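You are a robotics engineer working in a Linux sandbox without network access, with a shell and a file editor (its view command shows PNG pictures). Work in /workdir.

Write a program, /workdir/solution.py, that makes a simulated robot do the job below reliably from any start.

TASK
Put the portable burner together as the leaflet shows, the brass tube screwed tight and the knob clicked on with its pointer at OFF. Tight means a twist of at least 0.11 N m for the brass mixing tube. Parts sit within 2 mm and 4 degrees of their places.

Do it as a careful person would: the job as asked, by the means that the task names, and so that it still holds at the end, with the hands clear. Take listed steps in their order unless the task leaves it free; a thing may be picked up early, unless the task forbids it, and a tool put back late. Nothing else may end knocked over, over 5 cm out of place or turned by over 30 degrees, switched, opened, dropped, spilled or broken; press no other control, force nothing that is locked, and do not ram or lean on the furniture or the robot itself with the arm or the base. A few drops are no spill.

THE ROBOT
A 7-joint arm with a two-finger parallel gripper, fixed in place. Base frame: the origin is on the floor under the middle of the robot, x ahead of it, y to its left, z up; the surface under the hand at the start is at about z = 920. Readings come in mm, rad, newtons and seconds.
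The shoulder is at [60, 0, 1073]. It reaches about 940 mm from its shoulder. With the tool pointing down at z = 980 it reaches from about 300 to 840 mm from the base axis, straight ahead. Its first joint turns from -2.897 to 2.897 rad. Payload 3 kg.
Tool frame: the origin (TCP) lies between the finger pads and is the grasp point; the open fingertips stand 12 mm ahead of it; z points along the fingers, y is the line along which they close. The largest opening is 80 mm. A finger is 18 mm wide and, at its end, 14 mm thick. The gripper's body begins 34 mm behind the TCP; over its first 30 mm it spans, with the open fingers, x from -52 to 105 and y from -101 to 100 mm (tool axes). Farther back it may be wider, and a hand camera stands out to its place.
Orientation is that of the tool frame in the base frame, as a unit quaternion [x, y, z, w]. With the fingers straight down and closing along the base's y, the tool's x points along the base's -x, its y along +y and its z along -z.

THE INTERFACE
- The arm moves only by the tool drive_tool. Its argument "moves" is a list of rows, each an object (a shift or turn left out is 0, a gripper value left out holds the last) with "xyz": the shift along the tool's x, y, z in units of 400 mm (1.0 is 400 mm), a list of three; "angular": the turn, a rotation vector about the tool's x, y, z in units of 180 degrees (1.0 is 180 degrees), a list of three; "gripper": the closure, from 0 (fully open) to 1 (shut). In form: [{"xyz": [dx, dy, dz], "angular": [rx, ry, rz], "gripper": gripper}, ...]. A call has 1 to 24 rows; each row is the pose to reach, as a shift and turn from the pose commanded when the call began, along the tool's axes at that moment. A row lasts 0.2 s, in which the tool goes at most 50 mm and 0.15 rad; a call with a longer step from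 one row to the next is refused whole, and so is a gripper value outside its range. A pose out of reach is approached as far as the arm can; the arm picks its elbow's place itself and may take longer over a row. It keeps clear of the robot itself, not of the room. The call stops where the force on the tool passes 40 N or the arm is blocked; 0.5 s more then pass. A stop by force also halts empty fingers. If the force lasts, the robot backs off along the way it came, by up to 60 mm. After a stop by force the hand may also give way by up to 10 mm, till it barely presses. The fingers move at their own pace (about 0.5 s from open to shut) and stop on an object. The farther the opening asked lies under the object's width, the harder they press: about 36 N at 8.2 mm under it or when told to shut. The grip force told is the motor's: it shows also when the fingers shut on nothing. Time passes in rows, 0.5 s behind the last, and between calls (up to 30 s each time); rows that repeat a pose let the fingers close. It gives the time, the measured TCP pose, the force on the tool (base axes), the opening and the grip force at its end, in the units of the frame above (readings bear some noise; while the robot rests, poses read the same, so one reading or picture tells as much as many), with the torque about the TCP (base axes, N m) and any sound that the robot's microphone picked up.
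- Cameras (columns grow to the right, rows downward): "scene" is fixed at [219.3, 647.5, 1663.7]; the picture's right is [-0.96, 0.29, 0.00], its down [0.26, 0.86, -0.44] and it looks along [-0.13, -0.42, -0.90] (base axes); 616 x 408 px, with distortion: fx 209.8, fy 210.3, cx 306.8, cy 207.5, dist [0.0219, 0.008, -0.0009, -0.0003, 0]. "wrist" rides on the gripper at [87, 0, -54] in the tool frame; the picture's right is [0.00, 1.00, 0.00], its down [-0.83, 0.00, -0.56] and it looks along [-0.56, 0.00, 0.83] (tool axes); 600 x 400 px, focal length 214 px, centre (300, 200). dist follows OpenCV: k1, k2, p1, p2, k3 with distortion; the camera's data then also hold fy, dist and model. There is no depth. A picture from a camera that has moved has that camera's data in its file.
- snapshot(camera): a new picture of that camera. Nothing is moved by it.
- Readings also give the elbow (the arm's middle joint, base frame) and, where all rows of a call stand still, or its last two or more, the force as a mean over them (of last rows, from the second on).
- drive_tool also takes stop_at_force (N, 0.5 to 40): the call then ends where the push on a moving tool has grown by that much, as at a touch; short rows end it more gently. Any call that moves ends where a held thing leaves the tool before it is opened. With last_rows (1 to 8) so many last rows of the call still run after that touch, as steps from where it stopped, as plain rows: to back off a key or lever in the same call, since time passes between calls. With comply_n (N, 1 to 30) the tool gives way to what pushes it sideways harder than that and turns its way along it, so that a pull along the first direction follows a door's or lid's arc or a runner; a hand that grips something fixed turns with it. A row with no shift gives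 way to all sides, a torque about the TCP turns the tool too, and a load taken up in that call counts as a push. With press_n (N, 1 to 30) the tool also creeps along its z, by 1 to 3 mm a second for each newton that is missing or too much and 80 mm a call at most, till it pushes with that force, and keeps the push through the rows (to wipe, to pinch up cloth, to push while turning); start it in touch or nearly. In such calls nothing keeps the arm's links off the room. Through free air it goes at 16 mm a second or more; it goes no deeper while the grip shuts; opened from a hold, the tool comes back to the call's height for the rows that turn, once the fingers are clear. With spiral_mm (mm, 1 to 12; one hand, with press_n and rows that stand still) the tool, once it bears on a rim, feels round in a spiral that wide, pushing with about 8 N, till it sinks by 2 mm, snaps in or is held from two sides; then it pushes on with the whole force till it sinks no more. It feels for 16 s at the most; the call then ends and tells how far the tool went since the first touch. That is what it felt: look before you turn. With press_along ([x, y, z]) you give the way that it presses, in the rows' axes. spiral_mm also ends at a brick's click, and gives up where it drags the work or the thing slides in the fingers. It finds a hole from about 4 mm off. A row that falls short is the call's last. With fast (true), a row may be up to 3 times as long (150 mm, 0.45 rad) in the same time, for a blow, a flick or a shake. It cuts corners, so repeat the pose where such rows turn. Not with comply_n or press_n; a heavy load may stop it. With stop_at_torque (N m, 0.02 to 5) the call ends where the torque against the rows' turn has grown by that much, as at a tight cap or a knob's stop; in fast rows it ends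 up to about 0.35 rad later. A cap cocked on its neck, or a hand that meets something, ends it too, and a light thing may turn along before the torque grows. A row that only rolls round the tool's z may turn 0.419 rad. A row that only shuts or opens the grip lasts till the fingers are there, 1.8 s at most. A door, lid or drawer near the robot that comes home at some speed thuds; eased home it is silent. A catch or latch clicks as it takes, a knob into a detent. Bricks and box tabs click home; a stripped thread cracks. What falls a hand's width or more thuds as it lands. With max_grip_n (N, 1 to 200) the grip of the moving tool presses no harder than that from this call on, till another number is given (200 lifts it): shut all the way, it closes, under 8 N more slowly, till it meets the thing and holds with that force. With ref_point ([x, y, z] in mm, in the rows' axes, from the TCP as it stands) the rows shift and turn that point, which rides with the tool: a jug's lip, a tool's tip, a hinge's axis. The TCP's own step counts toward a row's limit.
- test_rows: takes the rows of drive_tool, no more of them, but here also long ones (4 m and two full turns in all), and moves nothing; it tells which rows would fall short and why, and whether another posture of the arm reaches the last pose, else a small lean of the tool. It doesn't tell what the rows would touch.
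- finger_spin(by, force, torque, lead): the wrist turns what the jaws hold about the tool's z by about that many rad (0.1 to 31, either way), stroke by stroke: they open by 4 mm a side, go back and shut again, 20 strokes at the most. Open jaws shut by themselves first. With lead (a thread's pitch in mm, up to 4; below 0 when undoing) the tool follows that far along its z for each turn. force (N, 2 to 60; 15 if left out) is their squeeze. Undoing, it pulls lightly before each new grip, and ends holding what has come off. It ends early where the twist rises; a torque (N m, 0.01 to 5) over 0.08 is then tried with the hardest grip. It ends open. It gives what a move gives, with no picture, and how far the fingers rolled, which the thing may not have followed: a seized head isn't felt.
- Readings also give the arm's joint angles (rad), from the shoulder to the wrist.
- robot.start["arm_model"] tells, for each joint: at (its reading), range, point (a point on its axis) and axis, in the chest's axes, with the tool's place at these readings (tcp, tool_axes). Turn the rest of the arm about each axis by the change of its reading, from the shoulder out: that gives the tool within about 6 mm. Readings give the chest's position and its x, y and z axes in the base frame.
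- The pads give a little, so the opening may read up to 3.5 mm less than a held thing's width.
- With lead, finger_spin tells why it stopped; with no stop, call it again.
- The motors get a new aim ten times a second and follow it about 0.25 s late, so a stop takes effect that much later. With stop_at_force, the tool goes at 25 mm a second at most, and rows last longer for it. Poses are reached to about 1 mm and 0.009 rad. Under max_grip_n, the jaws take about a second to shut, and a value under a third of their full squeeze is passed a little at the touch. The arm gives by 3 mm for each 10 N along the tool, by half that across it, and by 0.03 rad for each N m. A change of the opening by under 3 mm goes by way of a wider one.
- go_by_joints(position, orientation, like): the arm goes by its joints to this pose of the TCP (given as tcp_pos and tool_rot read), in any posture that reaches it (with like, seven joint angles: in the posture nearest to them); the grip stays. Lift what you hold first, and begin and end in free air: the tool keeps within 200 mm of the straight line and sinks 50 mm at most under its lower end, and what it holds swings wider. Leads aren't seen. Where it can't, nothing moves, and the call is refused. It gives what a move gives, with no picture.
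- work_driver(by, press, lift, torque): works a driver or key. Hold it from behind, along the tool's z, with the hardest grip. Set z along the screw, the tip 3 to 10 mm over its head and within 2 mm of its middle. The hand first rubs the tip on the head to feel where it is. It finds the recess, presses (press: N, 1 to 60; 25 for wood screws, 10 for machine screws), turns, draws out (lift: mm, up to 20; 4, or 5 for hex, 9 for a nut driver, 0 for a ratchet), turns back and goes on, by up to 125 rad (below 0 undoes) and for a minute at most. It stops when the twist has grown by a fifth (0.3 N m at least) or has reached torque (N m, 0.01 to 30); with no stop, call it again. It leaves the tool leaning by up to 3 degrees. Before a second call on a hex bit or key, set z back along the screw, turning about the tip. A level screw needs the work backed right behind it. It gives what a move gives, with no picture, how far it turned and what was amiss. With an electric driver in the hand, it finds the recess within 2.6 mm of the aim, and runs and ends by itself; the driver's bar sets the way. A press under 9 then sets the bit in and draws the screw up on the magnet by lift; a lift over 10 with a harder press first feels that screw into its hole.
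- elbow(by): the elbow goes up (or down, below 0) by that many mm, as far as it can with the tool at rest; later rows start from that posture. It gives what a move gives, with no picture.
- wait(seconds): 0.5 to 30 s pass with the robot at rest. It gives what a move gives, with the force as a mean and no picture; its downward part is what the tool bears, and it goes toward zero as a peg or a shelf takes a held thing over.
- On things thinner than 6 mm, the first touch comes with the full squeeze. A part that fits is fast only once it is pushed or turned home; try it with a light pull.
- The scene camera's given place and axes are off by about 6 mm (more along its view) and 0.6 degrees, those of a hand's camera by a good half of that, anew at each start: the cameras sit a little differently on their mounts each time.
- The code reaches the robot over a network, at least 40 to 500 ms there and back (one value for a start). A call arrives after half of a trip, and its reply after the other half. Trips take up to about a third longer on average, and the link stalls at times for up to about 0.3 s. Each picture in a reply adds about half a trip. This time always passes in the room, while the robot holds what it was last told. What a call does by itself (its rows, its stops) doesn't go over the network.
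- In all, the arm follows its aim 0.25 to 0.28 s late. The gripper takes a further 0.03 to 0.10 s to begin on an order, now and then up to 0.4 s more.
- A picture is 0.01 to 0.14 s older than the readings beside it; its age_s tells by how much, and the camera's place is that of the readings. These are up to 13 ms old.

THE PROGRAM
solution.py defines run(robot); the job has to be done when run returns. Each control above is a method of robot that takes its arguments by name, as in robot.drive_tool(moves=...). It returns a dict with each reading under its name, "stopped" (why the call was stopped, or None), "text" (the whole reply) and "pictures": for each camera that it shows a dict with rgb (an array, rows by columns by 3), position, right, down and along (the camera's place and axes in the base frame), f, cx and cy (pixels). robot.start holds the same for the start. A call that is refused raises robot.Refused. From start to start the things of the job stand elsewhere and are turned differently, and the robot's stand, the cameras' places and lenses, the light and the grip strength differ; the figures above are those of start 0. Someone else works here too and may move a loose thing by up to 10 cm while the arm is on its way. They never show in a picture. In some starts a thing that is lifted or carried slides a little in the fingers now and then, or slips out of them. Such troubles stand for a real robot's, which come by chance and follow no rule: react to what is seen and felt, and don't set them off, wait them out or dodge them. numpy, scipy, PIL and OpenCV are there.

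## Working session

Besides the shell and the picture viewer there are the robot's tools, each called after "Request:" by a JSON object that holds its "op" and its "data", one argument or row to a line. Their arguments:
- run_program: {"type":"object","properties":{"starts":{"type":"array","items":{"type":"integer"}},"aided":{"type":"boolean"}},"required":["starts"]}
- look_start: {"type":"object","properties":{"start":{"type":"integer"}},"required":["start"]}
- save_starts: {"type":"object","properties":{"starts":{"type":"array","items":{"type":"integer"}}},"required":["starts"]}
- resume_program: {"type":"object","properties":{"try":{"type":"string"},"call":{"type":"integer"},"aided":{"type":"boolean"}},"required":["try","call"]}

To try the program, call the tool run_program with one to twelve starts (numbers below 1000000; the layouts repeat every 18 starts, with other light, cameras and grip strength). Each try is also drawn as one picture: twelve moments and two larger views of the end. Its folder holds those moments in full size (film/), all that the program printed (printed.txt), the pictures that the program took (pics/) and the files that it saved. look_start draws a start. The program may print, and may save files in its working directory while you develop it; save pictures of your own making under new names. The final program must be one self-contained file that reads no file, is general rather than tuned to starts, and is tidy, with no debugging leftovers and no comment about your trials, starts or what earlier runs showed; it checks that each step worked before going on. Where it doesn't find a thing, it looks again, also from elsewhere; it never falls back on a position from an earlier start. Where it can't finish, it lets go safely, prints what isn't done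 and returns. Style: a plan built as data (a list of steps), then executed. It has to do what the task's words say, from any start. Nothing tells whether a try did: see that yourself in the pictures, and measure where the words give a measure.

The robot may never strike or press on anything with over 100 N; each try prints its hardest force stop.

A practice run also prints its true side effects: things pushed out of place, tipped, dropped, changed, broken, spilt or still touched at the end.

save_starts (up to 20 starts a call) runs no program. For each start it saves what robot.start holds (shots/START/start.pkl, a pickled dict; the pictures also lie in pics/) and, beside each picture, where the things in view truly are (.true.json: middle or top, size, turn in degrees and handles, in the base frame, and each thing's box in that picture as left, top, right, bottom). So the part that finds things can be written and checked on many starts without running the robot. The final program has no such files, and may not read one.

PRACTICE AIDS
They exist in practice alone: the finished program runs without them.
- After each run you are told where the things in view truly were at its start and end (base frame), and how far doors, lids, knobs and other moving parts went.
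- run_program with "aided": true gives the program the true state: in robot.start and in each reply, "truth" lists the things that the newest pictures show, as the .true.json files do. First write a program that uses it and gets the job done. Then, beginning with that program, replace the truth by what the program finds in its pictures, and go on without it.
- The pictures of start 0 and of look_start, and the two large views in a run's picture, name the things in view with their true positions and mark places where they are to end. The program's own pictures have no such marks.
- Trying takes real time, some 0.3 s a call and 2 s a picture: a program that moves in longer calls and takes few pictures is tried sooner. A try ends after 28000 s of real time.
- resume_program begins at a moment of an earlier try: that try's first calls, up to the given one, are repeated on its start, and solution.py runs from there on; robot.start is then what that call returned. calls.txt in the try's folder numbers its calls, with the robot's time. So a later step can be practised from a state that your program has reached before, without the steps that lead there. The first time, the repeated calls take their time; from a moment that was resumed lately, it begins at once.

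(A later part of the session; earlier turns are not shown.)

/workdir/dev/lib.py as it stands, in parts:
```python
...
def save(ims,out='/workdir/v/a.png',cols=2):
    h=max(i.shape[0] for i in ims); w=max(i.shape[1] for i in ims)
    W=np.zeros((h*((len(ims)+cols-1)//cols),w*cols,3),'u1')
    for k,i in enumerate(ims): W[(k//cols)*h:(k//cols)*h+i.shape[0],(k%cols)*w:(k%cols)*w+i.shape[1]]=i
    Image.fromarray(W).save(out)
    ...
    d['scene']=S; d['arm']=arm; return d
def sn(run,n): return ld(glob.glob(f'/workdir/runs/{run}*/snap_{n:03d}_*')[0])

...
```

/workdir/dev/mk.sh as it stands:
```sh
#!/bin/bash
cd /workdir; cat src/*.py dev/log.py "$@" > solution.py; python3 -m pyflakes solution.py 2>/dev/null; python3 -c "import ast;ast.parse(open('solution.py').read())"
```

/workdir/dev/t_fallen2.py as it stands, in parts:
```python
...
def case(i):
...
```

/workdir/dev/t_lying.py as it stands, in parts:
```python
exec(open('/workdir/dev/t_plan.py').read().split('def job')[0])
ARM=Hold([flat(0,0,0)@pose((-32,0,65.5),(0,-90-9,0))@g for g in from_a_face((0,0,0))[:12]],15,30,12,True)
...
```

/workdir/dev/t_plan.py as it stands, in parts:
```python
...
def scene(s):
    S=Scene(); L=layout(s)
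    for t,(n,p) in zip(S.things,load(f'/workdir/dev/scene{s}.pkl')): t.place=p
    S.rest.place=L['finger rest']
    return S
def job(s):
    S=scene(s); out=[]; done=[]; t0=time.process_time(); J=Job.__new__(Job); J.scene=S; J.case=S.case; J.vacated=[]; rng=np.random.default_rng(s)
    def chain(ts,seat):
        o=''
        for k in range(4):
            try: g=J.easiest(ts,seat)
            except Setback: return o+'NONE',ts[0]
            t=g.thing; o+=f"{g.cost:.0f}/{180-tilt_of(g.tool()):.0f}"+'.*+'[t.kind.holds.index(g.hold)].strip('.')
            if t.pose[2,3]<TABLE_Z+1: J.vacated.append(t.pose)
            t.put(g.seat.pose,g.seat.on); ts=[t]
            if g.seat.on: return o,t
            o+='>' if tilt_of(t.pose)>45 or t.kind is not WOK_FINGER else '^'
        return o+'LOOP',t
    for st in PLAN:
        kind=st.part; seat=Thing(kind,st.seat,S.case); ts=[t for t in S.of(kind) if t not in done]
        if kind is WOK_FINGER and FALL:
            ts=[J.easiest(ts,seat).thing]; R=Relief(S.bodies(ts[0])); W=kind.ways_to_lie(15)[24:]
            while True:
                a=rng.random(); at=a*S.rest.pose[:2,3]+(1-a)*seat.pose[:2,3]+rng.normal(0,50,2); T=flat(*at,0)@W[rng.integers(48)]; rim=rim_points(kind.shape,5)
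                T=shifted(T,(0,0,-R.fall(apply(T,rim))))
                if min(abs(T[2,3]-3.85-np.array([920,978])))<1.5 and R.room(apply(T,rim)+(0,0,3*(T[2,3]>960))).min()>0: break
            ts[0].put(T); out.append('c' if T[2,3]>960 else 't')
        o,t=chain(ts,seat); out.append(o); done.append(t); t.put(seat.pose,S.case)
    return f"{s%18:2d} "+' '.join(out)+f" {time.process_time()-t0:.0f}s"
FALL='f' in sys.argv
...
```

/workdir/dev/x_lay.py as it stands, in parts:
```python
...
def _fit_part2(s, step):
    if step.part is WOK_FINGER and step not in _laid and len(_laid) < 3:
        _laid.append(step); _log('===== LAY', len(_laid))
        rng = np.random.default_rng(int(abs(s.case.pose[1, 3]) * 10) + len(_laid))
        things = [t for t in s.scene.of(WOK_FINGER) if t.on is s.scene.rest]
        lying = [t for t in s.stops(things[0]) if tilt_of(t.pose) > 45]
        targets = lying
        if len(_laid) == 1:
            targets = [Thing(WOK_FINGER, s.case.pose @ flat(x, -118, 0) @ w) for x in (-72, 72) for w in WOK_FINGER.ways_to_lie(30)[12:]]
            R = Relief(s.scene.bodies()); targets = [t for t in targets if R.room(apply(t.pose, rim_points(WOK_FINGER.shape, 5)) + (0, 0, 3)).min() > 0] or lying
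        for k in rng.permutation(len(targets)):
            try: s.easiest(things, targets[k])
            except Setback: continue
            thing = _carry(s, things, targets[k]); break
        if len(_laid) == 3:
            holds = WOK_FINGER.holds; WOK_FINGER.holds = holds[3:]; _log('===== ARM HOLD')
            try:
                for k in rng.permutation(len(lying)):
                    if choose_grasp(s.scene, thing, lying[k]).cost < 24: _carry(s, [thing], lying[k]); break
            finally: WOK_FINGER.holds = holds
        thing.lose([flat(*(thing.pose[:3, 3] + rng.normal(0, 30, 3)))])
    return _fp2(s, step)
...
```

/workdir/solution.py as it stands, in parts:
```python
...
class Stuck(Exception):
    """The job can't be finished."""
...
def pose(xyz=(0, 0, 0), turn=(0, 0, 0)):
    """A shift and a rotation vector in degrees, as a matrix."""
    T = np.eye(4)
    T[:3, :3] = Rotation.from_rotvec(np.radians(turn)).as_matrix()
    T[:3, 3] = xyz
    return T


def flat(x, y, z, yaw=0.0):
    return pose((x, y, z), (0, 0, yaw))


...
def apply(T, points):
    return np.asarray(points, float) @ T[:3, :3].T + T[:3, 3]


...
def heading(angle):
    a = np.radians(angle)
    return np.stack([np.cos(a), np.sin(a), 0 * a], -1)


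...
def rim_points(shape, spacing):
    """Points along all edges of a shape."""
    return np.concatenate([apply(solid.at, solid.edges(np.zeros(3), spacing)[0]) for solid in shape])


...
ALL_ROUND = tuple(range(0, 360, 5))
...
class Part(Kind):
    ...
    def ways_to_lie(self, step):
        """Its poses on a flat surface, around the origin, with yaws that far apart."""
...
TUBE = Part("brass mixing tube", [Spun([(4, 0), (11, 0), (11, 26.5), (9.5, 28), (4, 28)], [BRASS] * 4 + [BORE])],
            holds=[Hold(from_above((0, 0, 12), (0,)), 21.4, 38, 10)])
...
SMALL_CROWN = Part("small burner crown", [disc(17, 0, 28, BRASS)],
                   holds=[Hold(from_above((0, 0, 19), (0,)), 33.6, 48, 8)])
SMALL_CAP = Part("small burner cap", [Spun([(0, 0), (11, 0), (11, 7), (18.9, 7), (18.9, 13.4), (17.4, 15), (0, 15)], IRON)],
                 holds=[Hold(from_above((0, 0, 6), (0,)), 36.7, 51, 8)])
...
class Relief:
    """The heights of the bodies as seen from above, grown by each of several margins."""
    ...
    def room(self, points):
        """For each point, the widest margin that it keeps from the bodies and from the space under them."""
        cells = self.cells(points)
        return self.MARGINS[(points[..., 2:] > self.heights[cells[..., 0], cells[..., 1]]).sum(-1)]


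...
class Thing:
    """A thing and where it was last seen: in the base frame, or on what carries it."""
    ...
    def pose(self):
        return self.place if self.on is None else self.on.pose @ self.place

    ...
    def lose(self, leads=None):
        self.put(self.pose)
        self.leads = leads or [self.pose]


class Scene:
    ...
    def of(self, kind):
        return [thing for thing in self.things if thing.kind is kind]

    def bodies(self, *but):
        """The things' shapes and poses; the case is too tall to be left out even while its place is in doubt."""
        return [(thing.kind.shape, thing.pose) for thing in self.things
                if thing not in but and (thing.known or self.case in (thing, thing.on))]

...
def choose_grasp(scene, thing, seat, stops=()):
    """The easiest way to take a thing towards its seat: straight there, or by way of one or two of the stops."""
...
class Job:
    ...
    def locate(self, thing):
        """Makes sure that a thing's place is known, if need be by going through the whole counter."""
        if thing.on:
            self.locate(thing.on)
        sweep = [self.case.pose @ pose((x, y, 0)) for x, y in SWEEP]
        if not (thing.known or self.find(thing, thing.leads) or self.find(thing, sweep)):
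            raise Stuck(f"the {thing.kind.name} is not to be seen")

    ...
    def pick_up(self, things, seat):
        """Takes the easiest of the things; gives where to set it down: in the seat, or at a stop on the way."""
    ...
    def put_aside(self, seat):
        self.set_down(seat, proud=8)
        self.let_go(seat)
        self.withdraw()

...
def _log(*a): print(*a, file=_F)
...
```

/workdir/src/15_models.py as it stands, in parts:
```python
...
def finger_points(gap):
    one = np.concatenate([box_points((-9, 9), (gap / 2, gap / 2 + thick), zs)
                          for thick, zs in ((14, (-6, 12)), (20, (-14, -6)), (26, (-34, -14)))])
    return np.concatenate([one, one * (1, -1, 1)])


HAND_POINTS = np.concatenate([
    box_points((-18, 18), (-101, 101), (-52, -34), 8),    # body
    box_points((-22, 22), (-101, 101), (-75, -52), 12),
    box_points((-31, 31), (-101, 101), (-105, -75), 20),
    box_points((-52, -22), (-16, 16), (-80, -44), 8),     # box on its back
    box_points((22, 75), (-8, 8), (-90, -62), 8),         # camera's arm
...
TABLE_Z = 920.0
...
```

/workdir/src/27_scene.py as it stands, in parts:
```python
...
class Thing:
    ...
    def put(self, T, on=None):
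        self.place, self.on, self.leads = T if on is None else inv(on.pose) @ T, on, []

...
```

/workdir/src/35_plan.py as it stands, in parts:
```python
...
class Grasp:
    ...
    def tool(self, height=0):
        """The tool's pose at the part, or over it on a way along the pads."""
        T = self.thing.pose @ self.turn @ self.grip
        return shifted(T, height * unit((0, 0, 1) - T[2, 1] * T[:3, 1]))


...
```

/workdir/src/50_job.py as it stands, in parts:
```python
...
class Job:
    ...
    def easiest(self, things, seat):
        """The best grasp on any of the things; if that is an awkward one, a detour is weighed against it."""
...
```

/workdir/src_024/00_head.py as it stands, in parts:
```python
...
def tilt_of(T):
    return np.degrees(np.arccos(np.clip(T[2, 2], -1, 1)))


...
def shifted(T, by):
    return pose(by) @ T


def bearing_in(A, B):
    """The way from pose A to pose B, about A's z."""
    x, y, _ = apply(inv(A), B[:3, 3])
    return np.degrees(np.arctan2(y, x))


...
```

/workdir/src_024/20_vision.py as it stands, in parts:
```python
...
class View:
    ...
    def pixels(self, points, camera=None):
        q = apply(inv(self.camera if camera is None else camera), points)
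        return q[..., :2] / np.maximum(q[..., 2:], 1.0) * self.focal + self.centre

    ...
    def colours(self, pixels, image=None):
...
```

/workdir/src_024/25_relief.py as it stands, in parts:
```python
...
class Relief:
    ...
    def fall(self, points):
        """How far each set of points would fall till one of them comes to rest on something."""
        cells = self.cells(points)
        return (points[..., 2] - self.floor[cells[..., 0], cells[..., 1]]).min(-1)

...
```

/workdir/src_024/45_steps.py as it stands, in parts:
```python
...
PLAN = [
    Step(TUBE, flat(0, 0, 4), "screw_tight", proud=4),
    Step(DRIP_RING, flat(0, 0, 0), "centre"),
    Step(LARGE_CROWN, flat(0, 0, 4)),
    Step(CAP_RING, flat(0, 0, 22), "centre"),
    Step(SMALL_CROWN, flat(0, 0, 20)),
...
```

```bash
cd /workdir && cat > dev/x_roll.py <<'E'

_fp2 = Job.fit_part
_laid = []
def _carry(s, thing, targets):
    for k, target in enumerate(targets):
        if choose_grasp(s.scene, thing, target).cost < 40:
            s.put_aside(s.pick_up([thing], target)); return True
def _fit_part2(s, step):
    if step.part is SMALL_CAP: raise Stuck('harness')
    if step.part in (TUBE, SMALL_CROWN) and step not in _laid:
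        _laid.append(step)
        rng = np.random.default_rng(int(abs(s.case.pose[1, 3]) * 10) + len(_laid)); mode = rng.choice(['lie', 'lie', 'flip', 'up'])
        _log('===== LAY', mode); print(mode, end=' ')
        thing = s.scene.of(step.part)[0]; s.locate(thing); hold = step.part.holds[1]; hold.final = True
        try:
            R = Relief(s.scene.bodies(thing)); rim = rim_points(step.part.shape, 8)
            spots = [s.case.pose @ flat(x, y, -58) for x, y in rng.uniform((130, -200), (330, 120), (60, 2))]
            spots = [T for T in spots if R.room(apply(T, 32 * heading(ALL_ROUND))).min() >= 8]
            if mode != 'up':
                ways = step.part.ways_to_lie(10)[1:]
                _carry(s, thing, [Thing(step.part, T @ ways[rng.integers(36)]) for T in spots])
            if mode == 'flip':
                _carry(s, thing, [Thing(step.part, T @ pose((0, 0, 28), (180, 0, 0))) for T in spots[::-1]])
        finally: hold.final = False
        s.vacated[:] = s.vacated[:1] if step.part is TUBE else s.vacated
        _log('===== LOST')
        thing.lose([flat(*(thing.pose[:3, 3] + rng.normal(0, 30, 3)))])
    return _fp2(s, step)
Job.fit_part = _fit_part2
E
dev/mk.sh dev/x_roll.py; python -c "import ast;ast.parse(open('solution.py').read())"
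```

```text
(no output)
```

Request:
{"op": "run_program", "data": {
  "starts": [0,1,2,5,10,11,12,13],
  "aided": true
}}

```text
start 0: the program ran to its end; ended at 468 s after 168 calls; force stops 0; side effects: none; picture: runs/025_start0/film.png
truly, at the start (base frame, mm): portable burner case middle [542.0, -50.0, 957.0], turned -83.0 degrees; drip ring middle [543.0, 207.0, 928.0], turned -84.0 degrees; large burner crown middle [496.0, 376.0, 932.0], turned 84.0 degrees; cap ring middle [495.0, 557.0, 927.0], turned 71.0 degrees; small burner crown middle [437.0, -436.0, 934.0], turned 0.0 degrees; small burner cap middle [457.0, -278.0, 927.0], turned -173.0 degrees; wok support finger middle [641.0, -287.0, 974.0], turned 91.0 degrees; wok support finger middle [695.0, -286.0, 974.0], turned 91.0 degrees; wok support finger middle [643.0, -398.0, 974.0], turned -89.0 degrees; wok support finger middle [697.0, -397.0, 974.0], turned -89.0 degrees; brass mixing tube middle [566.0, -389.0, 934.0], turned -72.0 degrees; gas knob middle [505.0, -366.0, 931.0], turned -157.0 degrees; finger rest middle [669.0, -342.0, 932.0], turned -89.0 degrees
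truly, at the end (base frame, mm): portable burner case middle [541.0, -49.0, 957.0], turned -83.0 degrees; drip ring middle [560.0, -47.0, 986.0], turned -118.0 degrees; large burner crown middle [560.0, -47.0, 994.0], turned 39.0 degrees; cap ring middle [560.0, -47.0, 1007.0], turned 13.0 degrees; small burner crown middle [559.0, -47.0, 1012.0], turned 101.0 degrees; small burner cap middle [457.0, -278.0, 927.0], turned -173.0 degrees; wok support finger middle [641.0, -287.0, 974.0], turned 91.0 degrees; wok support finger middle [695.0, -286.0, 974.0], turned 91.0 degrees; wok support finger middle [643.0, -398.0, 974.0], turned -89.0 degrees; brass mixing tube middle [560.0, -47.0, 996.0], turned -36.0 degrees; gas knob middle [505.0, -366.0, 931.0], turned -157.0 degrees; finger rest middle [669.0, -342.0, 932.0], turned -89.0 degrees; portable burner leaflet middle [914.0, -226.0, 1053.0], turned -104.0 degrees
lie Trying again: it is not where it was.
lie Stopped: harness. Not fitted: small burner cap, wok support finger, wok support finger, wok support finger, wok support finger, gas knob.

start 1: the program ran to its end; ended at 112 s after 29 calls; force stops 0; side effects: none; picture: runs/025_start1/film.png
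truly, at the start (base frame, mm): portable burner case middle [438.0, 34.0, 957.0], turned -92.0 degrees; drip ring middle [419.0, 264.0, 928.0], turned -80.0 degrees; large burner crown middle [428.0, 441.0, 932.0], turned 70.0 degrees; cap ring middle [431.0, 574.0, 927.0], turned 6.0 degrees; small burner crown middle [446.0, -144.0, 934.0], turned 121.0 degrees; small burner cap middle [351.0, -272.0, 927.0], turned -118.0 degrees; wok support finger middle [511.0, -173.0, 974.0], turned 90.0 degrees; wok support finger middle [565.0, -173.0, 974.0], turned 90.0 degrees; wok support finger middle [511.0, -284.0, 974.0], turned -90.0 degrees; wok support finger middle [565.0, -284.0, 974.0], turned -90.0 degrees; brass mixing tube middle [361.0, -135.0, 934.0], turned 93.0 degrees; gas knob middle [451.0, -230.0, 931.0], turned -62.0 degrees; finger rest middle [538.0, -229.0, 932.0], turned -90.0 degrees; portable burner leaflet middle [779.0, -136.0, 1053.0], turned -103.0 degrees
truly, at the end (base frame, mm): portable burner case middle [438.0, 34.0, 957.0], turned -92.0 degrees; drip ring middle [419.0, 264.0, 928.0], turned -80.0 degrees; large burner crown middle [428.0, 441.0, 932.0], turned 70.0 degrees; cap ring middle [431.0, 574.0, 927.0], turned 6.0 degrees; small burner crown middle [446.0, -144.0, 934.0], turned 121.0 degrees; small burner cap middle [351.0, -272.0, 927.0], turned -118.0 degrees; wok support finger middle [511.0, -173.0, 974.0], turned 90.0 degrees; wok support finger middle [565.0, -173.0, 974.0], turned 90.0 degrees; wok support finger middle [511.0, -284.0, 974.0], turned -90.0 degrees; wok support finger middle [565.0, -284.0, 974.0], turned -90.0 degrees; brass mixing tube middle [361.0, -135.0, 934.0], turned 93.0 degrees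; gas knob middle [451.0, -230.0, 931.0], turned -62.0 degrees; finger rest middle [538.0, -229.0, 932.0], turned -90.0 degrees; portable burner leaflet middle [779.0, -136.0, 1053.0], turned -103.0 degrees
lie Trying again: there is no room for the hand.
Trying again: there is no room for the hand.
Trying again: there is no room for the hand.
Trying again: there is no room for the hand.
Trying again: there is no room for the hand.
Trying again: there is no room for the hand.
Trying again: there is no room for the hand.
Trying again: there is no room for the hand.
Stopped: too many attempts have failed. Not fitted: brass mixing tube, drip ring, large burner crown, cap ring, small burner crown, small burner cap, wok support finger, wok support finger, wok support finger, wok support finger, gas knob.

start 2: the program ran to its end; ended at 435 s after 157 calls; force stops 0; side effects: none; picture: runs/025_start2/film.png
truly, at the start (base frame, mm): portable burner case middle [505.0, 52.0, 957.0], turned -85.0 degrees; drip ring middle [437.0, 278.0, 928.0], turned -88.0 degrees; large burner crown middle [437.0, 434.0, 932.0], turned -76.0 degrees; cap ring middle [429.0, 580.0, 927.0], turned 100.0 degrees; small burner crown middle [745.0, -241.0, 934.0], turned -150.0 degrees; small burner cap middle [376.0, -228.0, 927.0], turned 143.0 degrees; wok support finger middle [556.0, -194.0, 974.0], turned 98.0 degrees; wok support finger middle [610.0, -187.0, 974.0], turned 98.0 degrees; wok support finger middle [571.0, -304.0, 974.0], turned -82.0 degrees; wok support finger middle [625.0, -297.0, 974.0], turned -82.0 degrees; brass mixing tube middle [440.0, -134.0, 934.0], turned -80.0 degrees; gas knob middle [491.0, -243.0, 931.0], turned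 166.0 degrees; finger rest middle [591.0, -245.0, 932.0], turned -82.0 degrees
truly, at the end (base frame, mm): portable burner case middle [505.0, 52.0, 957.0], turned -85.0 degrees; drip ring middle [524.0, 54.0, 986.0], turned -103.0 degrees; large burner crown middle [524.0, 54.0, 994.0], turned -115.0 degrees; cap ring middle [524.0, 54.0, 1007.0], turned 50.0 degrees; small burner crown middle [524.0, 53.0, 1012.0], turned -100.0 degrees; small burner cap middle [376.0, -228.0, 927.0], turned 143.0 degrees; wok support finger middle [556.0, -194.0, 974.0], turned 98.0 degrees; wok support finger middle [610.0, -187.0, 974.0], turned 98.0 degrees; brass mixing tube middle [524.0, 53.0, 996.0], turned 38.0 degrees; finger rest middle [591.0, -245.0, 932.0], turned -82.0 degrees; portable burner leaflet middle [903.0, -124.0, 1053.0], turned -90.0 degrees
up lie Stopped: harness. Not fitted: small burner cap, wok support finger, wok support finger, wok support finger, wok support finger, gas knob.

start 5: the program ran to its end; ended at 404 s after 150 calls; force stops 0; side effects: none; picture: runs/025_start5/film.png
truly, at the start (base frame, mm): portable burner case middle [601.0, 0.0, 957.0], turned -90.0 degrees; drip ring middle [547.0, 224.0, 928.0], turned -98.0 degrees; large burner crown middle [560.0, 399.0, 932.0], turned -76.0 degrees; cap ring middle [619.0, 545.0, 927.0], turned 145.0 degrees; small burner crown middle [609.0, -344.0, 934.0], turned -76.0 degrees; small burner cap middle [595.0, -208.0, 927.0], turned -105.0 degrees; wok support finger middle [732.0, -211.0, 974.0], turned 83.0 degrees; wok support finger middle [785.0, -217.0, 974.0], turned 83.0 degrees; wok support finger middle [719.0, -321.0, 974.0], turned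 -97.0 degrees; wok support finger middle [773.0, -327.0, 974.0], turned -97.0 degrees; brass mixing tube middle [483.0, -180.0, 934.0], turned -135.0 degrees; gas knob middle [662.0, -281.0, 931.0], turned 3.0 degrees
truly, at the end (base frame, mm): portable burner case middle [601.0, 0.0, 957.0], turned -90.0 degrees; drip ring middle [619.0, 0.0, 986.0], turned -108.0 degrees; large burner crown middle [620.0, 0.0, 994.0], turned -111.0 degrees; cap ring middle [619.0, 0.0, 1007.0], turned 94.0 degrees; small burner crown middle [619.0, -1.0, 1012.0], turned -46.0 degrees; small burner cap middle [595.0, -208.0, 927.0], turned -105.0 degrees; wok support finger middle [732.0, -211.0, 974.0], turned 83.0 degrees; wok support finger middle [785.0, -217.0, 974.0], turned 83.0 degrees; wok support finger middle [719.0, -321.0, 974.0], turned -97.0 degrees; wok support finger middle [773.0, -327.0, 974.0], turned -97.0 degrees; brass mixing tube middle [620.0, 0.0, 996.0], turned -151.0 degrees; gas knob middle [662.0, -281.0, 931.0], turned 3.0 degrees; finger rest middle [752.0, -269.0, 932.0], turned -97.0 degrees; portable burner leaflet middle [974.0, -180.0, 1053.0], turned -102.0 degrees
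up lie Stopped: harness. Not fitted: small burner cap, wok support finger, wok support finger, wok support finger, wok support finger, gas knob.

start 10: the program ran to its end; ended at 425 s after 144 calls; force stops 0; side effects: none; picture: runs/025_start10/film.png
truly, at the start (base frame, mm): portable burner case middle [436.0, 386.0, 957.0], turned -45.0 degrees; drip ring middle [199.0, 468.0, 928.0], turned -46.0 degrees; large burner crown middle [100.0, 627.0, 932.0], turned 157.0 degrees; cap ring middle [-8.0, 748.0, 927.0], turned 44.0 degrees; small burner crown middle [562.0, 86.0, 934.0], turned 90.0 degrees; small burner cap middle [688.0, 60.0, 927.0], turned 122.0 degrees; wok support finger middle [630.0, 302.0, 974.0], turned 106.0 degrees; wok support finger middle [682.0, 317.0, 974.0], turned 106.0 degrees; wok support finger middle [661.0, 195.0, 974.0], turned -74.0 degrees; wok support finger middle [713.0, 210.0, 974.0], turned -74.0 degrees; brass mixing tube middle [574.0, 172.0, 934.0], turned 26.0 degrees; gas knob middle [619.0, 48.0, 931.0], turned 134.0 degrees
truly, at the end (base frame, mm): portable burner case middle [436.0, 386.0, 957.0], turned -45.0 degrees; drip ring middle [449.0, 400.0, 986.0], turned -60.0 degrees; large burner crown middle [449.0, 400.0, 994.0], turned 116.0 degrees; cap ring middle [448.0, 400.0, 1007.0], turned 0.0 degrees; small burner crown middle [449.0, 399.0, 1012.0], turned 161.0 degrees; wok support finger middle [630.0, 302.0, 974.0], turned 106.0 degrees; wok support finger middle [682.0, 317.0, 974.0], turned 106.0 degrees; wok support finger middle [713.0, 210.0, 974.0], turned -74.0 degrees; brass mixing tube middle [449.0, 400.0, 996.0], turned 72.0 degrees; finger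 rest middle [671.0, 256.0, 932.0], turned -74.0 degrees; portable burner leaflet middle [771.0, 467.0, 1053.0], turned -47.0 degrees; left pan support middle [447.0, 801.0, 951.0], turned -45.0 degrees
lie lie Stopped: harness. Not fitted: small burner cap, wok support finger, wok support finger, wok support finger, wok support finger, gas knob.

start 11: the program ran to its end; ended at 419 s after 151 calls; force stops 0; side effects: none; picture: runs/025_start11/film.png
truly, at the start (base frame, mm): portable burner case middle [501.0, 0.0, 957.0], turned -90.0 degrees; drip ring middle [431.0, 254.0, 928.0], turned -90.0 degrees; large burner crown middle [489.0, 402.0, 932.0], turned 4.0 degrees; cap ring middle [434.0, 540.0, 927.0], turned 141.0 degrees; small burner crown middle [484.0, -322.0, 934.0], turned 34.0 degrees; small burner cap middle [484.0, -173.0, 927.0], turned 5.0 degrees; wok support finger middle [624.0, -188.0, 974.0], turned 79.0 degrees; wok support finger middle [677.0, -198.0, 974.0], turned 79.0 degrees; wok support finger middle [603.0, -296.0, 974.0], turned -101.0 degrees; wok support finger middle [655.0, -307.0, 974.0], turned -101.0 degrees; brass mixing tube middle [384.0, -173.0, 934.0], turned -104.0 degrees; gas knob middle [441.0, -257.0, 931.0], turned -73.0 degrees; finger rest middle [640.0, -247.0, 932.0], turned -101.0 degrees
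truly, at the end (base frame, mm): portable burner case middle [501.0, 0.0, 957.0], turned -90.0 degrees; drip ring middle [519.0, 0.0, 986.0], turned -110.0 degrees; large burner crown middle [520.0, 0.0, 994.0], turned -34.0 degrees; cap ring middle [521.0, -1.0, 1007.0], turned 80.0 degrees; small burner crown middle [519.0, 0.0, 1012.0], turned 47.0 degrees; small burner cap middle [484.0, -173.0, 927.0], turned 5.0 degrees; wok support finger middle [624.0, -188.0, 974.0], turned 79.0 degrees; wok support finger middle [677.0, -198.0, 974.0], turned 79.0 degrees; wok support finger middle [603.0, -296.0, 974.0], turned -101.0 degrees; wok support finger middle [655.0, -307.0, 974.0], turned -101.0 degrees; brass mixing tube middle [520.0, 0.0, 996.0], turned -114.0 degrees; gas knob middle [507.0, -259.0, 931.0], turned -71.0 degrees; finger rest middle [640.0, -247.0, 932.0], turned -101.0 degrees
lie flip Stopped: harness. Not fitted: small burner cap, wok support finger, wok support finger, wok support finger, wok support finger, gas knob.

start 12: the program ran to its end; ended at 437 s after 179 calls; force stops 0; side effects: none; picture: runs/025_start12/film.png
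truly, at the start (base frame, mm): portable burner case middle [441.0, 377.0, 957.0], turned -45.0 degrees; drip ring middle [222.0, 473.0, 928.0], turned -46.0 degrees; large burner crown middle [118.0, 592.0, 932.0], turned 20.0 degrees; cap ring middle [18.0, 717.0, 927.0], turned -15.0 degrees; small burner crown middle [614.0, 35.0, 934.0], turned -89.0 degrees; small burner cap middle [698.0, 143.0, 927.0], turned 137.0 degrees; wok support finger middle [670.0, 285.0, 974.0], turned 137.0 degrees; wok support finger middle [707.0, 325.0, 974.0], turned 137.0 degrees; wok support finger middle [751.0, 209.0, 974.0], turned -43.0 degrees; wok support finger middle [788.0, 249.0, 974.0], turned -43.0 degrees; brass mixing tube middle [572.0, 245.0, 934.0], turned -91.0 degrees; gas knob middle [650.0, 88.0, 931.0], turned 57.0 degrees
truly, at the end (base frame, mm): portable burner case middle [441.0, 377.0, 957.0], turned -45.0 degrees; drip ring middle [455.0, 390.0, 986.0], turned -61.0 degrees; large burner crown middle [455.0, 390.0, 994.0], turned -20.0 degrees; cap ring middle [454.0, 390.0, 1007.0], turned -60.0 degrees; small burner crown middle [455.0, 391.0, 1012.0], turned -91.0 degrees; wok support finger middle [670.0, 285.0, 974.0], turned 137.0 degrees; wok support finger middle [707.0, 325.0, 974.0], turned 137.0 degrees; wok support finger middle [751.0, 209.0, 974.0], turned -43.0 degrees; wok support finger middle [788.0, 249.0, 974.0], turned -43.0 degrees; brass mixing tube middle [455.0, 390.0, 996.0], turned -121.0 degrees; finger rest middle [729.0, 267.0, 932.0], turned -43.0 degrees; portable burner leaflet middle [833.0, 475.0, 1053.0], turned -46.0 degrees
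up Trying again: it is not where it was.
lie Stopped: harness. Not fitted: small burner cap, wok support finger, wok support finger, wok support finger, wok support finger, gas knob.

start 13: the program ran to its end; ended at 408 s after 153 calls; force stops 0; side effects: none; picture: runs/025_start13/film.png
truly, at the start (base frame, mm): portable burner case middle [587.0, -11.0, 957.0], turned -94.0 degrees; drip ring middle [482.0, 244.0, 928.0], turned -1.0 degrees; large burner crown middle [501.0, 409.0, 932.0], turned -124.0 degrees; cap ring middle [478.0, 618.0, 927.0], turned -96.0 degrees; small burner crown middle [702.0, -263.0, 934.0], turned 26.0 degrees; small burner cap middle [687.0, -404.0, 927.0], turned -33.0 degrees; wok support finger middle [541.0, -209.0, 974.0], turned 94.0 degrees; wok support finger middle [594.0, -204.0, 974.0], turned 94.0 degrees; wok support finger middle [549.0, -319.0, 974.0], turned -86.0 degrees; wok support finger middle [603.0, -315.0, 974.0], turned -86.0 degrees; brass mixing tube middle [429.0, -180.0, 934.0], turned -112.0 degrees; gas knob middle [461.0, -333.0, 931.0], turned -125.0 degrees; finger rest middle [572.0, -262.0, 932.0], turned -86.0 degrees
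truly, at the end (base frame, mm): portable burner case middle [587.0, -11.0, 957.0], turned -94.0 degrees; drip ring middle [606.0, -12.0, 986.0], turned -21.0 degrees; large burner crown middle [606.0, -13.0, 994.0], turned -170.0 degrees; cap ring middle [606.0, -12.0, 1007.0], turned -152.0 degrees; small burner crown middle [606.0, -12.0, 1012.0], turned -91.0 degrees; small burner cap middle [687.0, -404.0, 927.0], turned -33.0 degrees; wok support finger middle [541.0, -209.0, 974.0], turned 94.0 degrees; wok support finger middle [594.0, -204.0, 974.0], turned 94.0 degrees; wok support finger middle [549.0, -319.0, 974.0], turned -86.0 degrees; wok support finger middle [603.0, -315.0, 974.0], turned -86.0 degrees; brass mixing tube middle [606.0, -12.0, 996.0], turned -86.0 degrees; gas knob middle [461.0, -333.0, 931.0], turned -125.0 degrees; finger rest middle [572.0, -262.0, 932.0], turned -86.0 degrees; portable burner leaflet middle [943.0, -220.0, 1053.0], turned -108.0 degrees
lie flip Stopped: harness. Not fitted: small burner cap, wok support finger, wok support finger, wok support finger, wok support finger, gas knob.
```

```bash
cd /workdir && for s in 0 2 5 10 11 12 13; do echo "--- $s"; grep "LAY\|LOST\|EXAMINE\|SETBACK\|FALLEN\|grasp cost.*stop\|MOVED \(brass\|small burner crown\)" runs/025_start$s/log.txt | cut -c1-200; done; echo; tail -25 runs/025_start1/log.txt | cut -c1-200
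```

```text
--- 0
===== LAY lie
===== LOST
    EXAMINE brass mixing tube mid [ 566.2 -388.7  934. ] axis [ 0.  0. 10.] share 0.84/244 [([566.0, -389.0, 934.0], 0, -72.0)]
    MOVED brass mixing tube [566.0, -389.0, 934.0] -> [572.0, -310.0, 934.0] yaw -72.0 -78.0 tilt 0
SETBACK ('it is not where it was',)
    EXAMINE brass mixing tube mid [ 572.1 -309.5  934. ] axis [ 0.  0. 10.] share 0.90/244 [([572.0, -310.0, 934.0], 0, -78.0)]
    MOVED brass mixing tube [559.0, -47.0, 1036.0] -> [560.0, -47.0, 996.0] yaw -39.0 -36.0 tilt 0
===== LAY lie
===== LOST
    EXAMINE small burner crown mid [ 436.9 -436.1  934. ] axis [ 0.  0. 10.] share 0.93/229 [([437.0, -436.0, 934.0], 0, 0.0)]
    MOVED small burner crown [561.0, -46.0, 1051.0] -> [559.0, -47.0, 1012.0] yaw 101.0 101.0 tilt 0
--- 2
===== LAY up
===== LOST
    EXAMINE brass mixing tube mid [ 439.8 -134.5  934. ] axis [ 0.  0. 10.] share 0.84/244 [([440.0, -134.0, 934.0], 0, -80.0)]
    MOVED brass mixing tube [523.0, 53.0, 1035.0] -> [524.0, 53.0, 996.0] yaw 31.0 38.0 tilt 0
===== LAY lie
===== LOST
    EXAMINE small burner crown mid [ 745.1 -242.   934. ] axis [ 0.  0. 10.] share 0.84/243 [([745.0, -241.0, 934.0], 0, -150.0)]
    MOVED small burner crown [523.0, 52.0, 1052.0] -> [524.0, 53.0, 1012.0] yaw -99.0 -100.0 tilt 0
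--- 5
===== LAY up
===== LOST
    EXAMINE brass mixing tube mid [ 483.8 -180.4  934. ] axis [ 0.  0. 10.] share 0.84/230 [([483.0, -180.0, 934.0], 0, -135.0)]
    MOVED brass mixing tube [619.0, 0.0, 1035.0] -> [619.0, 0.0, 996.0] yaw -136.0 -151.0 tilt 0
===== LAY lie
===== LOST
    EXAMINE small burner crown mid [ 609.9 -343.9  934. ] axis [ 0.  0. 10.] share 0.88/221 [([609.0, -344.0, 934.0], 0, -76.0)]
    MOVED small burner crown [620.0, -1.0, 1053.0] -> [619.0, -1.0, 1012.0] yaw -46.0 -46.0 tilt 0
--- 10
===== LAY lie
===== LOST
    EXAMINE brass mixing tube mid [574.4 172.8 934. ] axis [ 0.  0. 10.] share 0.96/245 [([574.0, 172.0, 934.0], 0, 26.0)]
    MOVED brass mixing tube [448.0, 401.0, 1036.0] -> [449.0, 400.0, 996.0] yaw 66.0 72.0 tilt 0
===== LAY lie
===== LOST
    EXAMINE small burner crown mid [562.   86.1 934. ] axis [ 0.  0. 10.] share 0.93/229 [([562.0, 86.0, 934.0], 0, 90.0)]
    MOVED small burner crown [450.0, 400.0, 1050.0] -> [449.0, 399.0, 1012.0] yaw 161.0 161.0 tilt 0
--- 11
===== LAY lie
===== LOST
    EXAMINE brass mixing tube mid [ 384.2 -172.7  934. ] axis [ 0.  0. 10.] share 0.72/223 [([384.0, -173.0, 934.0], 0, -104.0)]
    MOVED brass mixing tube [519.0, -1.0, 1035.0] -> [520.0, 0.0, 996.0] yaw -118.0 -114.0 tilt 0
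===== LAY flip
===== LOST
    EXAMINE small burner crown mid [ 484.5 -321.5  934. ] axis [ 0.  0. 10.] share 0.92/232 [([484.0, -322.0, 934.0], 0, 34.0)]
    MOVED small burner crown [521.0, 0.0, 1051.0] -> [519.0, 0.0, 1012.0] yaw 47.0 47.0 tilt 0
--- 12
===== LAY up
===== LOST
    EXAMINE brass mixing tube mid [572.3 245.4 934. ] axis [ 0.  0. 10.] share 0.89/246 [([572.0, 245.0, 934.0], 0, -91.0)]
    MOVED brass mixing tube [572.0, 245.0, 934.0] -> [509.0, 214.0, 934.0] yaw -91.0 -77.0 tilt 0
SETBACK ('it is not where it was',)
    MOVED brass mixing tube [509.0, 214.0, 934.0] -> [485.0, 202.0, 934.0] yaw -77.0 -77.0 tilt 0
    EXAMINE brass mixing tube mid [485.2 202.8 934. ] axis [ 0.  0. 10.] share 0.70/194 [([485.0, 202.0, 934.0], 0, -77.0)]
    MOVED brass mixing tube [455.0, 390.0, 1037.0] -> [455.0, 390.0, 996.0] yaw -127.0 -121.0 tilt 0
===== LAY lie
===== LOST
    EXAMINE small burner crown mid [615.2  35.  934. ] axis [ 0.  0. 10.] share 0.94/232 [([614.0, 35.0, 934.0], 0, -89.0)]
    MOVED small burner crown [454.0, 390.0, 1051.0] -> [455.0, 391.0, 1012.0] yaw -91.0 -91.0 tilt 0
--- 13
===== LAY lie
===== LOST
    EXAMINE brass mixing tube mid [ 428.9 -179.3  934. ] axis [ 0.  0. 10.] share 0.76/228 [([429.0, -180.0, 934.0], 0, -112.0)]
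    MOVED brass mixing tube [605.0, -12.0, 1037.0] -> [606.0, -12.0, 996.0] yaw -92.0 -86.0 tilt 0
===== LAY flip
===== LOST
    EXAMINE small burner crown mid [ 702.7 -263.   934. ] axis [ 0.  0. 10.] share 0.92/230 [([702.0, -263.0, 934.0], 0, 26.0)]
    MOVED small burner crown [605.0, -11.0, 1052.0] -> [606.0, -12.0, 1012.0] yaw -90.0 -91.0 tilt 0

 22   79.6 drive_ travel<look_at n12  p=[ 359.1  -95.6 1039.3] F=[ 0.2 -0.5 -0.8] gap=79.8 q3=0.0 
 23   81.1 drive_ travel<look_at n4  p=[ 358.7  -95.3 1010. ] F=[ 0.4  0.8 -0.2] gap=79.8 q3=0.0 
 24 look look_at<find
 25   83.7 drive_ travel<look_at n4  p=[ 358.1  -96.4 1039.7] F=[ 0.   0.6 -0.4] gap=79.8 q3=0.0 
 26   88.5 drive_ travel<look_at n20  p=[ 358.5  -95.6 1039.6] F=[-0.8  0.8  0.1] gap=79.8 q3=0.5 
 27   90.1 drive_ travel<look_at n4  p=[ 357.8  -95.3 1010.2] F=[-0.6  0.4  0.3] gap=79.8 q3=0.6 
 28 look look_at<find
    EXAMINE brass mixing tube mid [ 361.9 -135.5  934. ] axis [ -0.  -0. -10.] share 0.80/230 [([361.0, -135.0, 934.0], 0, 93.0)]
SETBACK ('there is no room for the hand',)
===== brass mixing tube
SETBACK ('there is no room for the hand',)
===== brass mixing tube
SETBACK ('there is no room for the hand',)
===== brass mixing tube
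SETBACK ('there is no room for the hand',)
===== brass mixing tube
SETBACK ('there is no room for the hand',)
===== brass mixing tube
SETBACK ('there is no room for the hand',)
===== brass mixing tube
SETBACK ('there is no room for the hand',)
===== brass mixing tube
SETBACK ('there is no room for the hand',)
STUCK ('too many attempts have failed',)
 29  111.9 drive_ leave<run n7 {'stop_at_force': 15} p=[ 357.8  -95.  1150.9] F=[ 0.7  0.2 -0.6] gap=79.8 q3=0.4 
```

```bash
cd /workdir && export OMP_NUM_THREADS=1 OPENBLAS_NUM_THREADS=1; cat > dev/e33.py <<'E'
exec(open('/workdir/dev/lib.py').read())
def ribbing(views,T,radius,low):
    total=[]
    for view in views:
        ways = bearing_in(T, view.camera) + np.arange(-45, 46, 2)
        band = radius * heading(ways) + np.arange(low, low + 4.1)[:, None, None] * (0, 0, 1)
        light = np.log(view.colours(view.pixels(apply(T, band))).mean((0, 2)) + 10)
        total.append(ndimage.gaussian_filter1d(light, 1.5, order=2, mode="nearest")[4:-4].std()*1000)
    return np.round(total).astype(int).tolist()
ims=[]
for s in (0,1,2,5,10,11,12,13):
    L=open(f'runs/025_start{s}/log.txt').read().split('\n'); looks=[]
    for l in L:
        if ' look look_at<find' in l: looks.append(int(l.split()[0]))
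        if 'EXAMINE' in l:
            kind=TUBE if 'tube' in l else SMALL_CROWN; D=[sn(f'025_start{s}/',n) for n in looks[-3:]]; V=[d['view'] for d in D]
            mid=np.array(l.split('[')[1].split(']')[0].split(),float); T=flat(*mid[:2],920); r=kind.shape[0].a.max(0)[0]
            print(s,kind.name[-5:],*[ribbing(V,T,r,z) for z in (3,7,12,17,21)])
            if s in (1,11) and len(ims)<9:
                for v in V:
                    p=v.pixels(mid).round().astype(int); ims.append(cv2.resize(v.rgb[p[1]-35:p[1]+35,p[0]-35:p[0]+35].astype('u1'),None,fx=5,fy=5,interpolation=cv2.INTER_CUBIC))
save(ims,cols=3)
E
python dev/e33.py
```

```text
Traceback (most recent call last):
  File "/workdir/dev/e33.py", line 16, in <module>
    kind=TUBE if 'tube' in l else SMALL_CROWN; D=[sn(f'025_start{s}/',n) for n in looks[-3:]]; V=[d['view'] for d in D]
                                                  ~~^^^^^^^^^^^^^^^^^^^^
  File "<string>", line 100, in sn
IndexError: list index out of range
```

View /workdir/v/a.png

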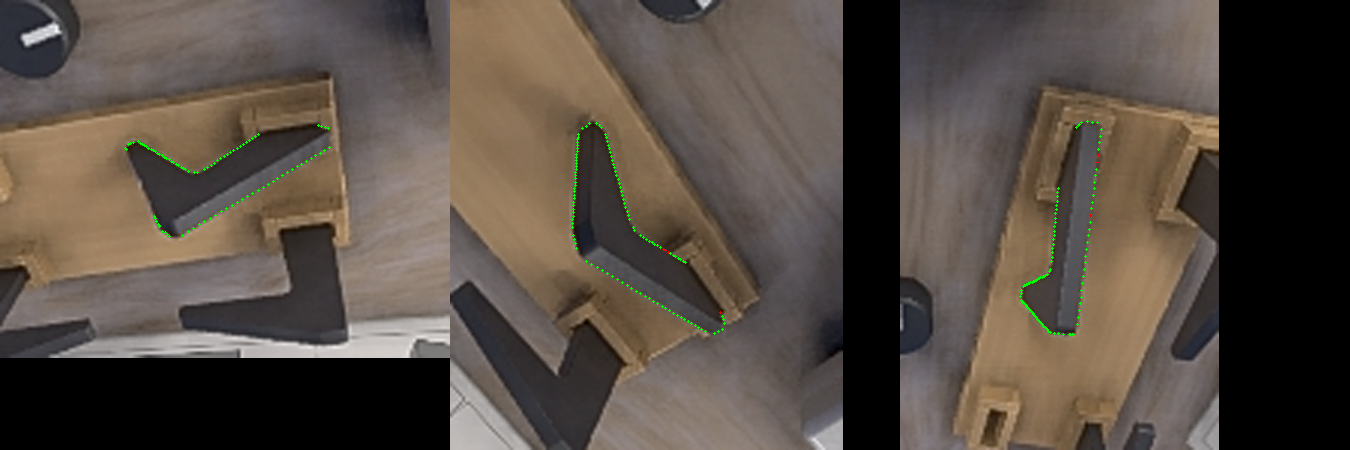

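```bash
cd /workdir && export OMP_NUM_THREADS=1 OPENBLAS_NUM_THREADS=1; sed -i "s#def sn(run,n): return ld(glob.glob(f'/workdir/runs/{run}\*/snap_{n:03d}_\*')\[0\])#def sn(run,n): return ld(sorted(glob.glob(f'/workdir/runs/{run}/snap_{n:03d}_*') or glob.glob(f'/workdir/runs/{run}*/snap_{n:03d}_*'))[0])#" dev/lib.py; sed -i "s#025_start{s}/',n#025_start{s}',n#" dev/e33.py; python dev/e33.py
```

```text
0  tube [2, 2, 2] [2, 3, 2] [6, 6, 5] [7, 8, 7] [6, 30, 4]
0  tube [1, 2, 1] [3, 3, 1] [6, 6, 6] [8, 7, 8] [7, 29, 9]
0 crown [2, 2, 2] [3, 2, 1] [4, 3, 3] [7, 15, 4] [24, 43, 23]
1  tube [5, 23, 3] [7, 20, 2] [13, 17, 7] [8, 7, 4] [7, 3, 3]
2  tube [3, 4, 4] [3, 3, 3] [7, 8, 8] [9, 6, 8] [12, 15, 6]
2 crown [2, 1, 3] [2, 2, 2] [3, 2, 3] [8, 15, 6] [31, 58, 25]
5  tube [2, 4, 4] [2, 4, 7] [10, 8, 15] [16, 6, 15] [29, 23, 7]
5 crown [3, 2, 2] [2, 2, 2] [4, 3, 5] [8, 10, 6] [31, 59, 31]
10  tube [2, 2, 2] [3, 4, 2] [8, 5, 7] [10, 7, 8] [8, 21, 4]
10 crown [1, 3, 2] [2, 3, 2] [3, 3, 3] [7, 17, 9] [26, 50, 29]
11  tube [2, 4, 2] [3, 3, 2] [3, 3, 4] [6, 6, 4] [12, 15, 4]
11 crown [2, 3, 2] [2, 3, 2] [3, 2, 1] [4, 10, 3] [17, 39, 14]
12  tube [7, 7, 10] [5, 7, 4] [17, 8, 17] [13, 7, 14] [17, 20, 8]
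12  tube [2, 6, 1] [4, 5, 0] [12, 9, 1] [9, 9, 1] [11, 24, 0]
12 crown [1, 2, 3] [1, 2, 2] [2, 2, 4] [12, 15, 5] [41, 66, 38]
13  tube [2, 5, 2] [2, 5, 2] [8, 5, 6] [10, 5, 7] [19, 19, 4]
13 crown [2, 2, 2] [2, 2, 2] [2, 2, 3] [7, 12, 3] [26, 52, 16]
```

View /workdir/v/a.png

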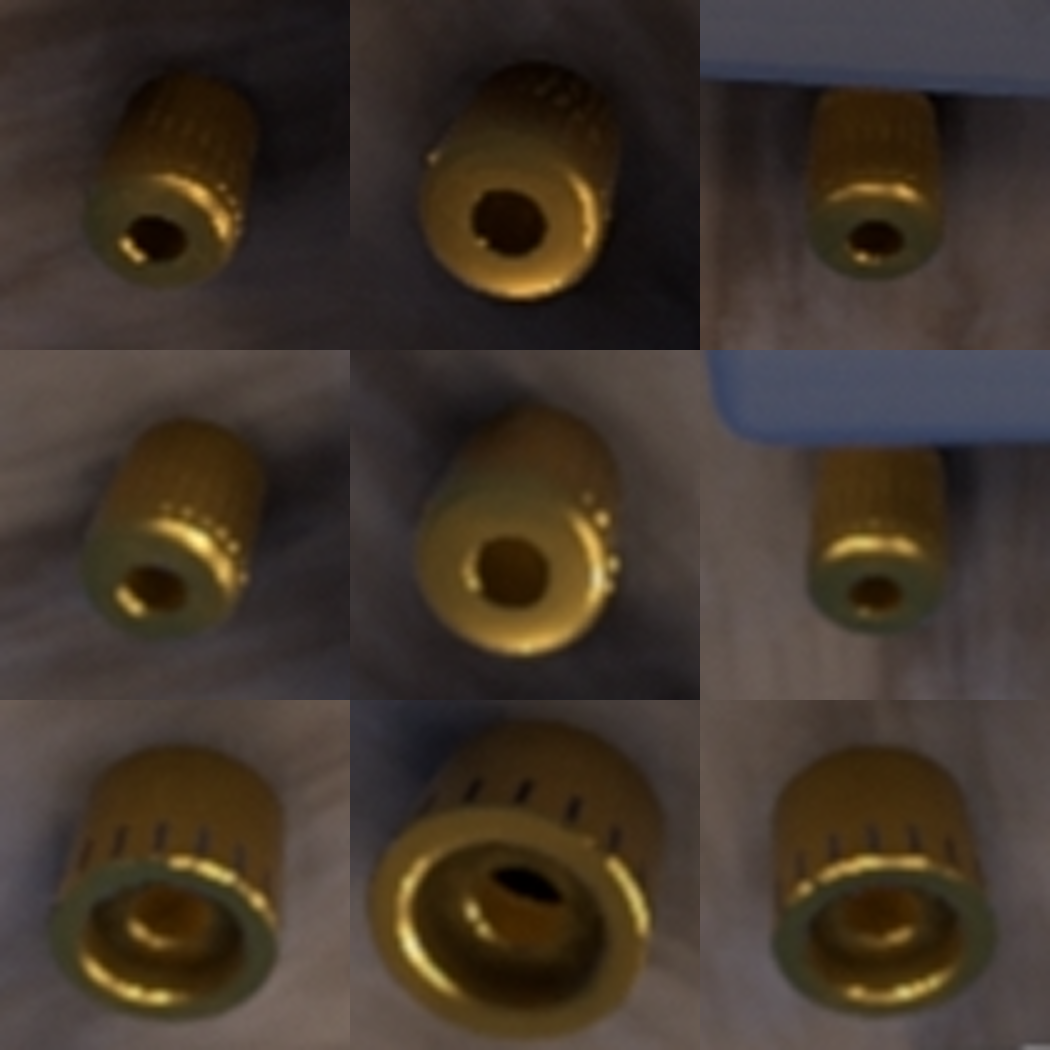

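```bash
cd /workdir && export OMP_NUM_THREADS=1 OPENBLAS_NUM_THREADS=1; cat > dev/t_roll.py <<'E'
exec(open('/workdir/dev/t_plan.py').read().split('def job')[0])
def job(s):
    S=scene(s); out=[]; J=Job.__new__(Job); J.scene=S; J.case=S.case; rng=np.random.default_rng(s); t0=time.process_time()
    for st in PLAN[:5]:
        kind=st.part; seat=Thing(kind,st.seat,S.case); t=S.of(kind)[0]
        if kind is TUBE: J.vacated=[]
        J.vacated.append(t.pose); home=t.pose
        if kind in (TUBE,SMALL_CROWN):
          for flip in (0,0,1):
            R=Relief(S.bodies(t)); W=kind.ways_to_lie(15)[1:]; rim=rim_points(kind.shape,5); keep=list(J.vacated)
            while True:
                a=rng.random(); at=a*home[:2,3]+(1-a)*seat.pose[:2,3]+rng.normal(0,50,2); T=flat(*at,0)@(pose((0,0,28),(180,0,0)) if flip else W[rng.integers(24)])
                T=shifted(T,(0,0,-R.fall(apply(T,rim)))); low=apply(T,rim)[:,2].min()
                if min(abs(low-np.array([920,978])))<1.5 and R.room(apply(T,rim)+(0,0,3*(low>960))).min()>0: break
            t.put(T); o='c' if low>960 else 't'; o+='F'*flip
            for k in range(4):
                try: g=J.easiest([t],seat)
                except Setback: o+='NONE'; break
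                o+=f"{g.cost:.0f}/{180-tilt_of(g.tool()):.0f}"
                if t.pose[2,3]<TABLE_Z+1: J.vacated.append(t.pose)
                t.put(g.seat.pose,g.seat.on)
                if g.seat.on: break
                o+='>' if tilt_of(t.pose)>45 else '^'
            out.append(o); J.vacated=keep
        t.put(seat.pose,S.case)
    return f"{s%18:2d} "+'  '.join(out)+f" {time.process_time()-t0:.0f}s"
from multiprocessing import Pool
with Pool(2) as p:
    for r in p.imap(job,[int(a) for a in sys.argv[1:]] or range(18,36)): print(r,flush=True)
E
timeout 560 python dev/t_roll.py 18 19 20 23 28 29; python - <<'E'
exec(open('/workdir/dev/lib.py').read())
for kind in (TUBE,SMALL_CROWN):
    h=kind.holds[1]
    for g in h.grips[::2]:
        L=flat(500,0,920)@kind.ways_to_lie(30)[1]
        o=[]
        for T in (L@g, flat(500,0,920)@g):
            o+=[round(180-tilt_of(T)),(T[2,3]-920).round(1),(apply(T,finger_points(h.opening))[:,2].min()-920).round(1),(apply(T,HAND_POINTS)[:,2].min()-920).round(1)]
        print(kind.name[-5:],g[:3,3],*o)
E
```

```text
 0 cNONE  tNONE  tFNONE  tNONE  tNONE  tFNONE 24s
 1 cNONE  cNONE  cFNONE  tNONE  tNONE  tFNONE 24s
 2 cNONE  cNONE  cFNONE  tNONE  tNONE  cFNONE 20s
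 5 cNONE  tNONE  cFNONE  tNONE  tNONE  tFNONE 20s
10 tNONE  cNONE  tFNONE  tNONE  tNONE  tFNONE 26s
11 cNONE  c78/45^23/10  tFNONE  cNONE  tNONE  tFNONE 25s
 tube [ 0.   3.5 16. ] 0 14.5 2.5 48.5 90 16.0 7.0 -36.0
 tube [ 0.    5.85 15.99] 20 16.9 2.5 18.4 70 16.0 3.4 -17.8
 tube [ 0.    5.85 16.01] 20 16.9 2.5 40.4 110 16.0 -4.1 -119.6
 tube [ 0.    6.48 17.41] 40 17.5 2.5 -17.7 50 17.4 2.8 5.9
 tube [ 0.    6.35 18.09] 45 17.3 2.5 -26.5 45 18.1 3.2 12.4
 tube [ 0.    6.11 18.89] 50 17.1 2.5 -35.5 40 18.9 3.9 19.2
 tube [ 0.    6.35 13.91] 45 17.3 2.5 11.7 135 13.9 -16.5 -209.5
crown [ 0.  0. 16.] 0 17.0 5.0 51.0 90 16.0 7.0 -36.0
crown [ 0.    2.35 15.99] 20 19.4 5.0 20.9 70 16.0 3.4 -17.8
crown [ 0.    2.35 16.01] 20 19.4 5.0 42.9 110 16.0 -4.1 -119.6
crown [ 0.    2.98 17.41] 40 20.0 5.0 -15.2 50 17.4 2.8 5.9
crown [ 0.    2.85 18.09] 45 19.8 5.0 -24.0 45 18.1 3.2 12.4
crown [ 0.    2.61 18.89] 50 19.6 5.0 -33.0 40 18.9 3.9 19.2
crown [ 0.    2.85 13.91] 45 19.8 5.0 14.2 135 13.9 -16.5 -209.5
```

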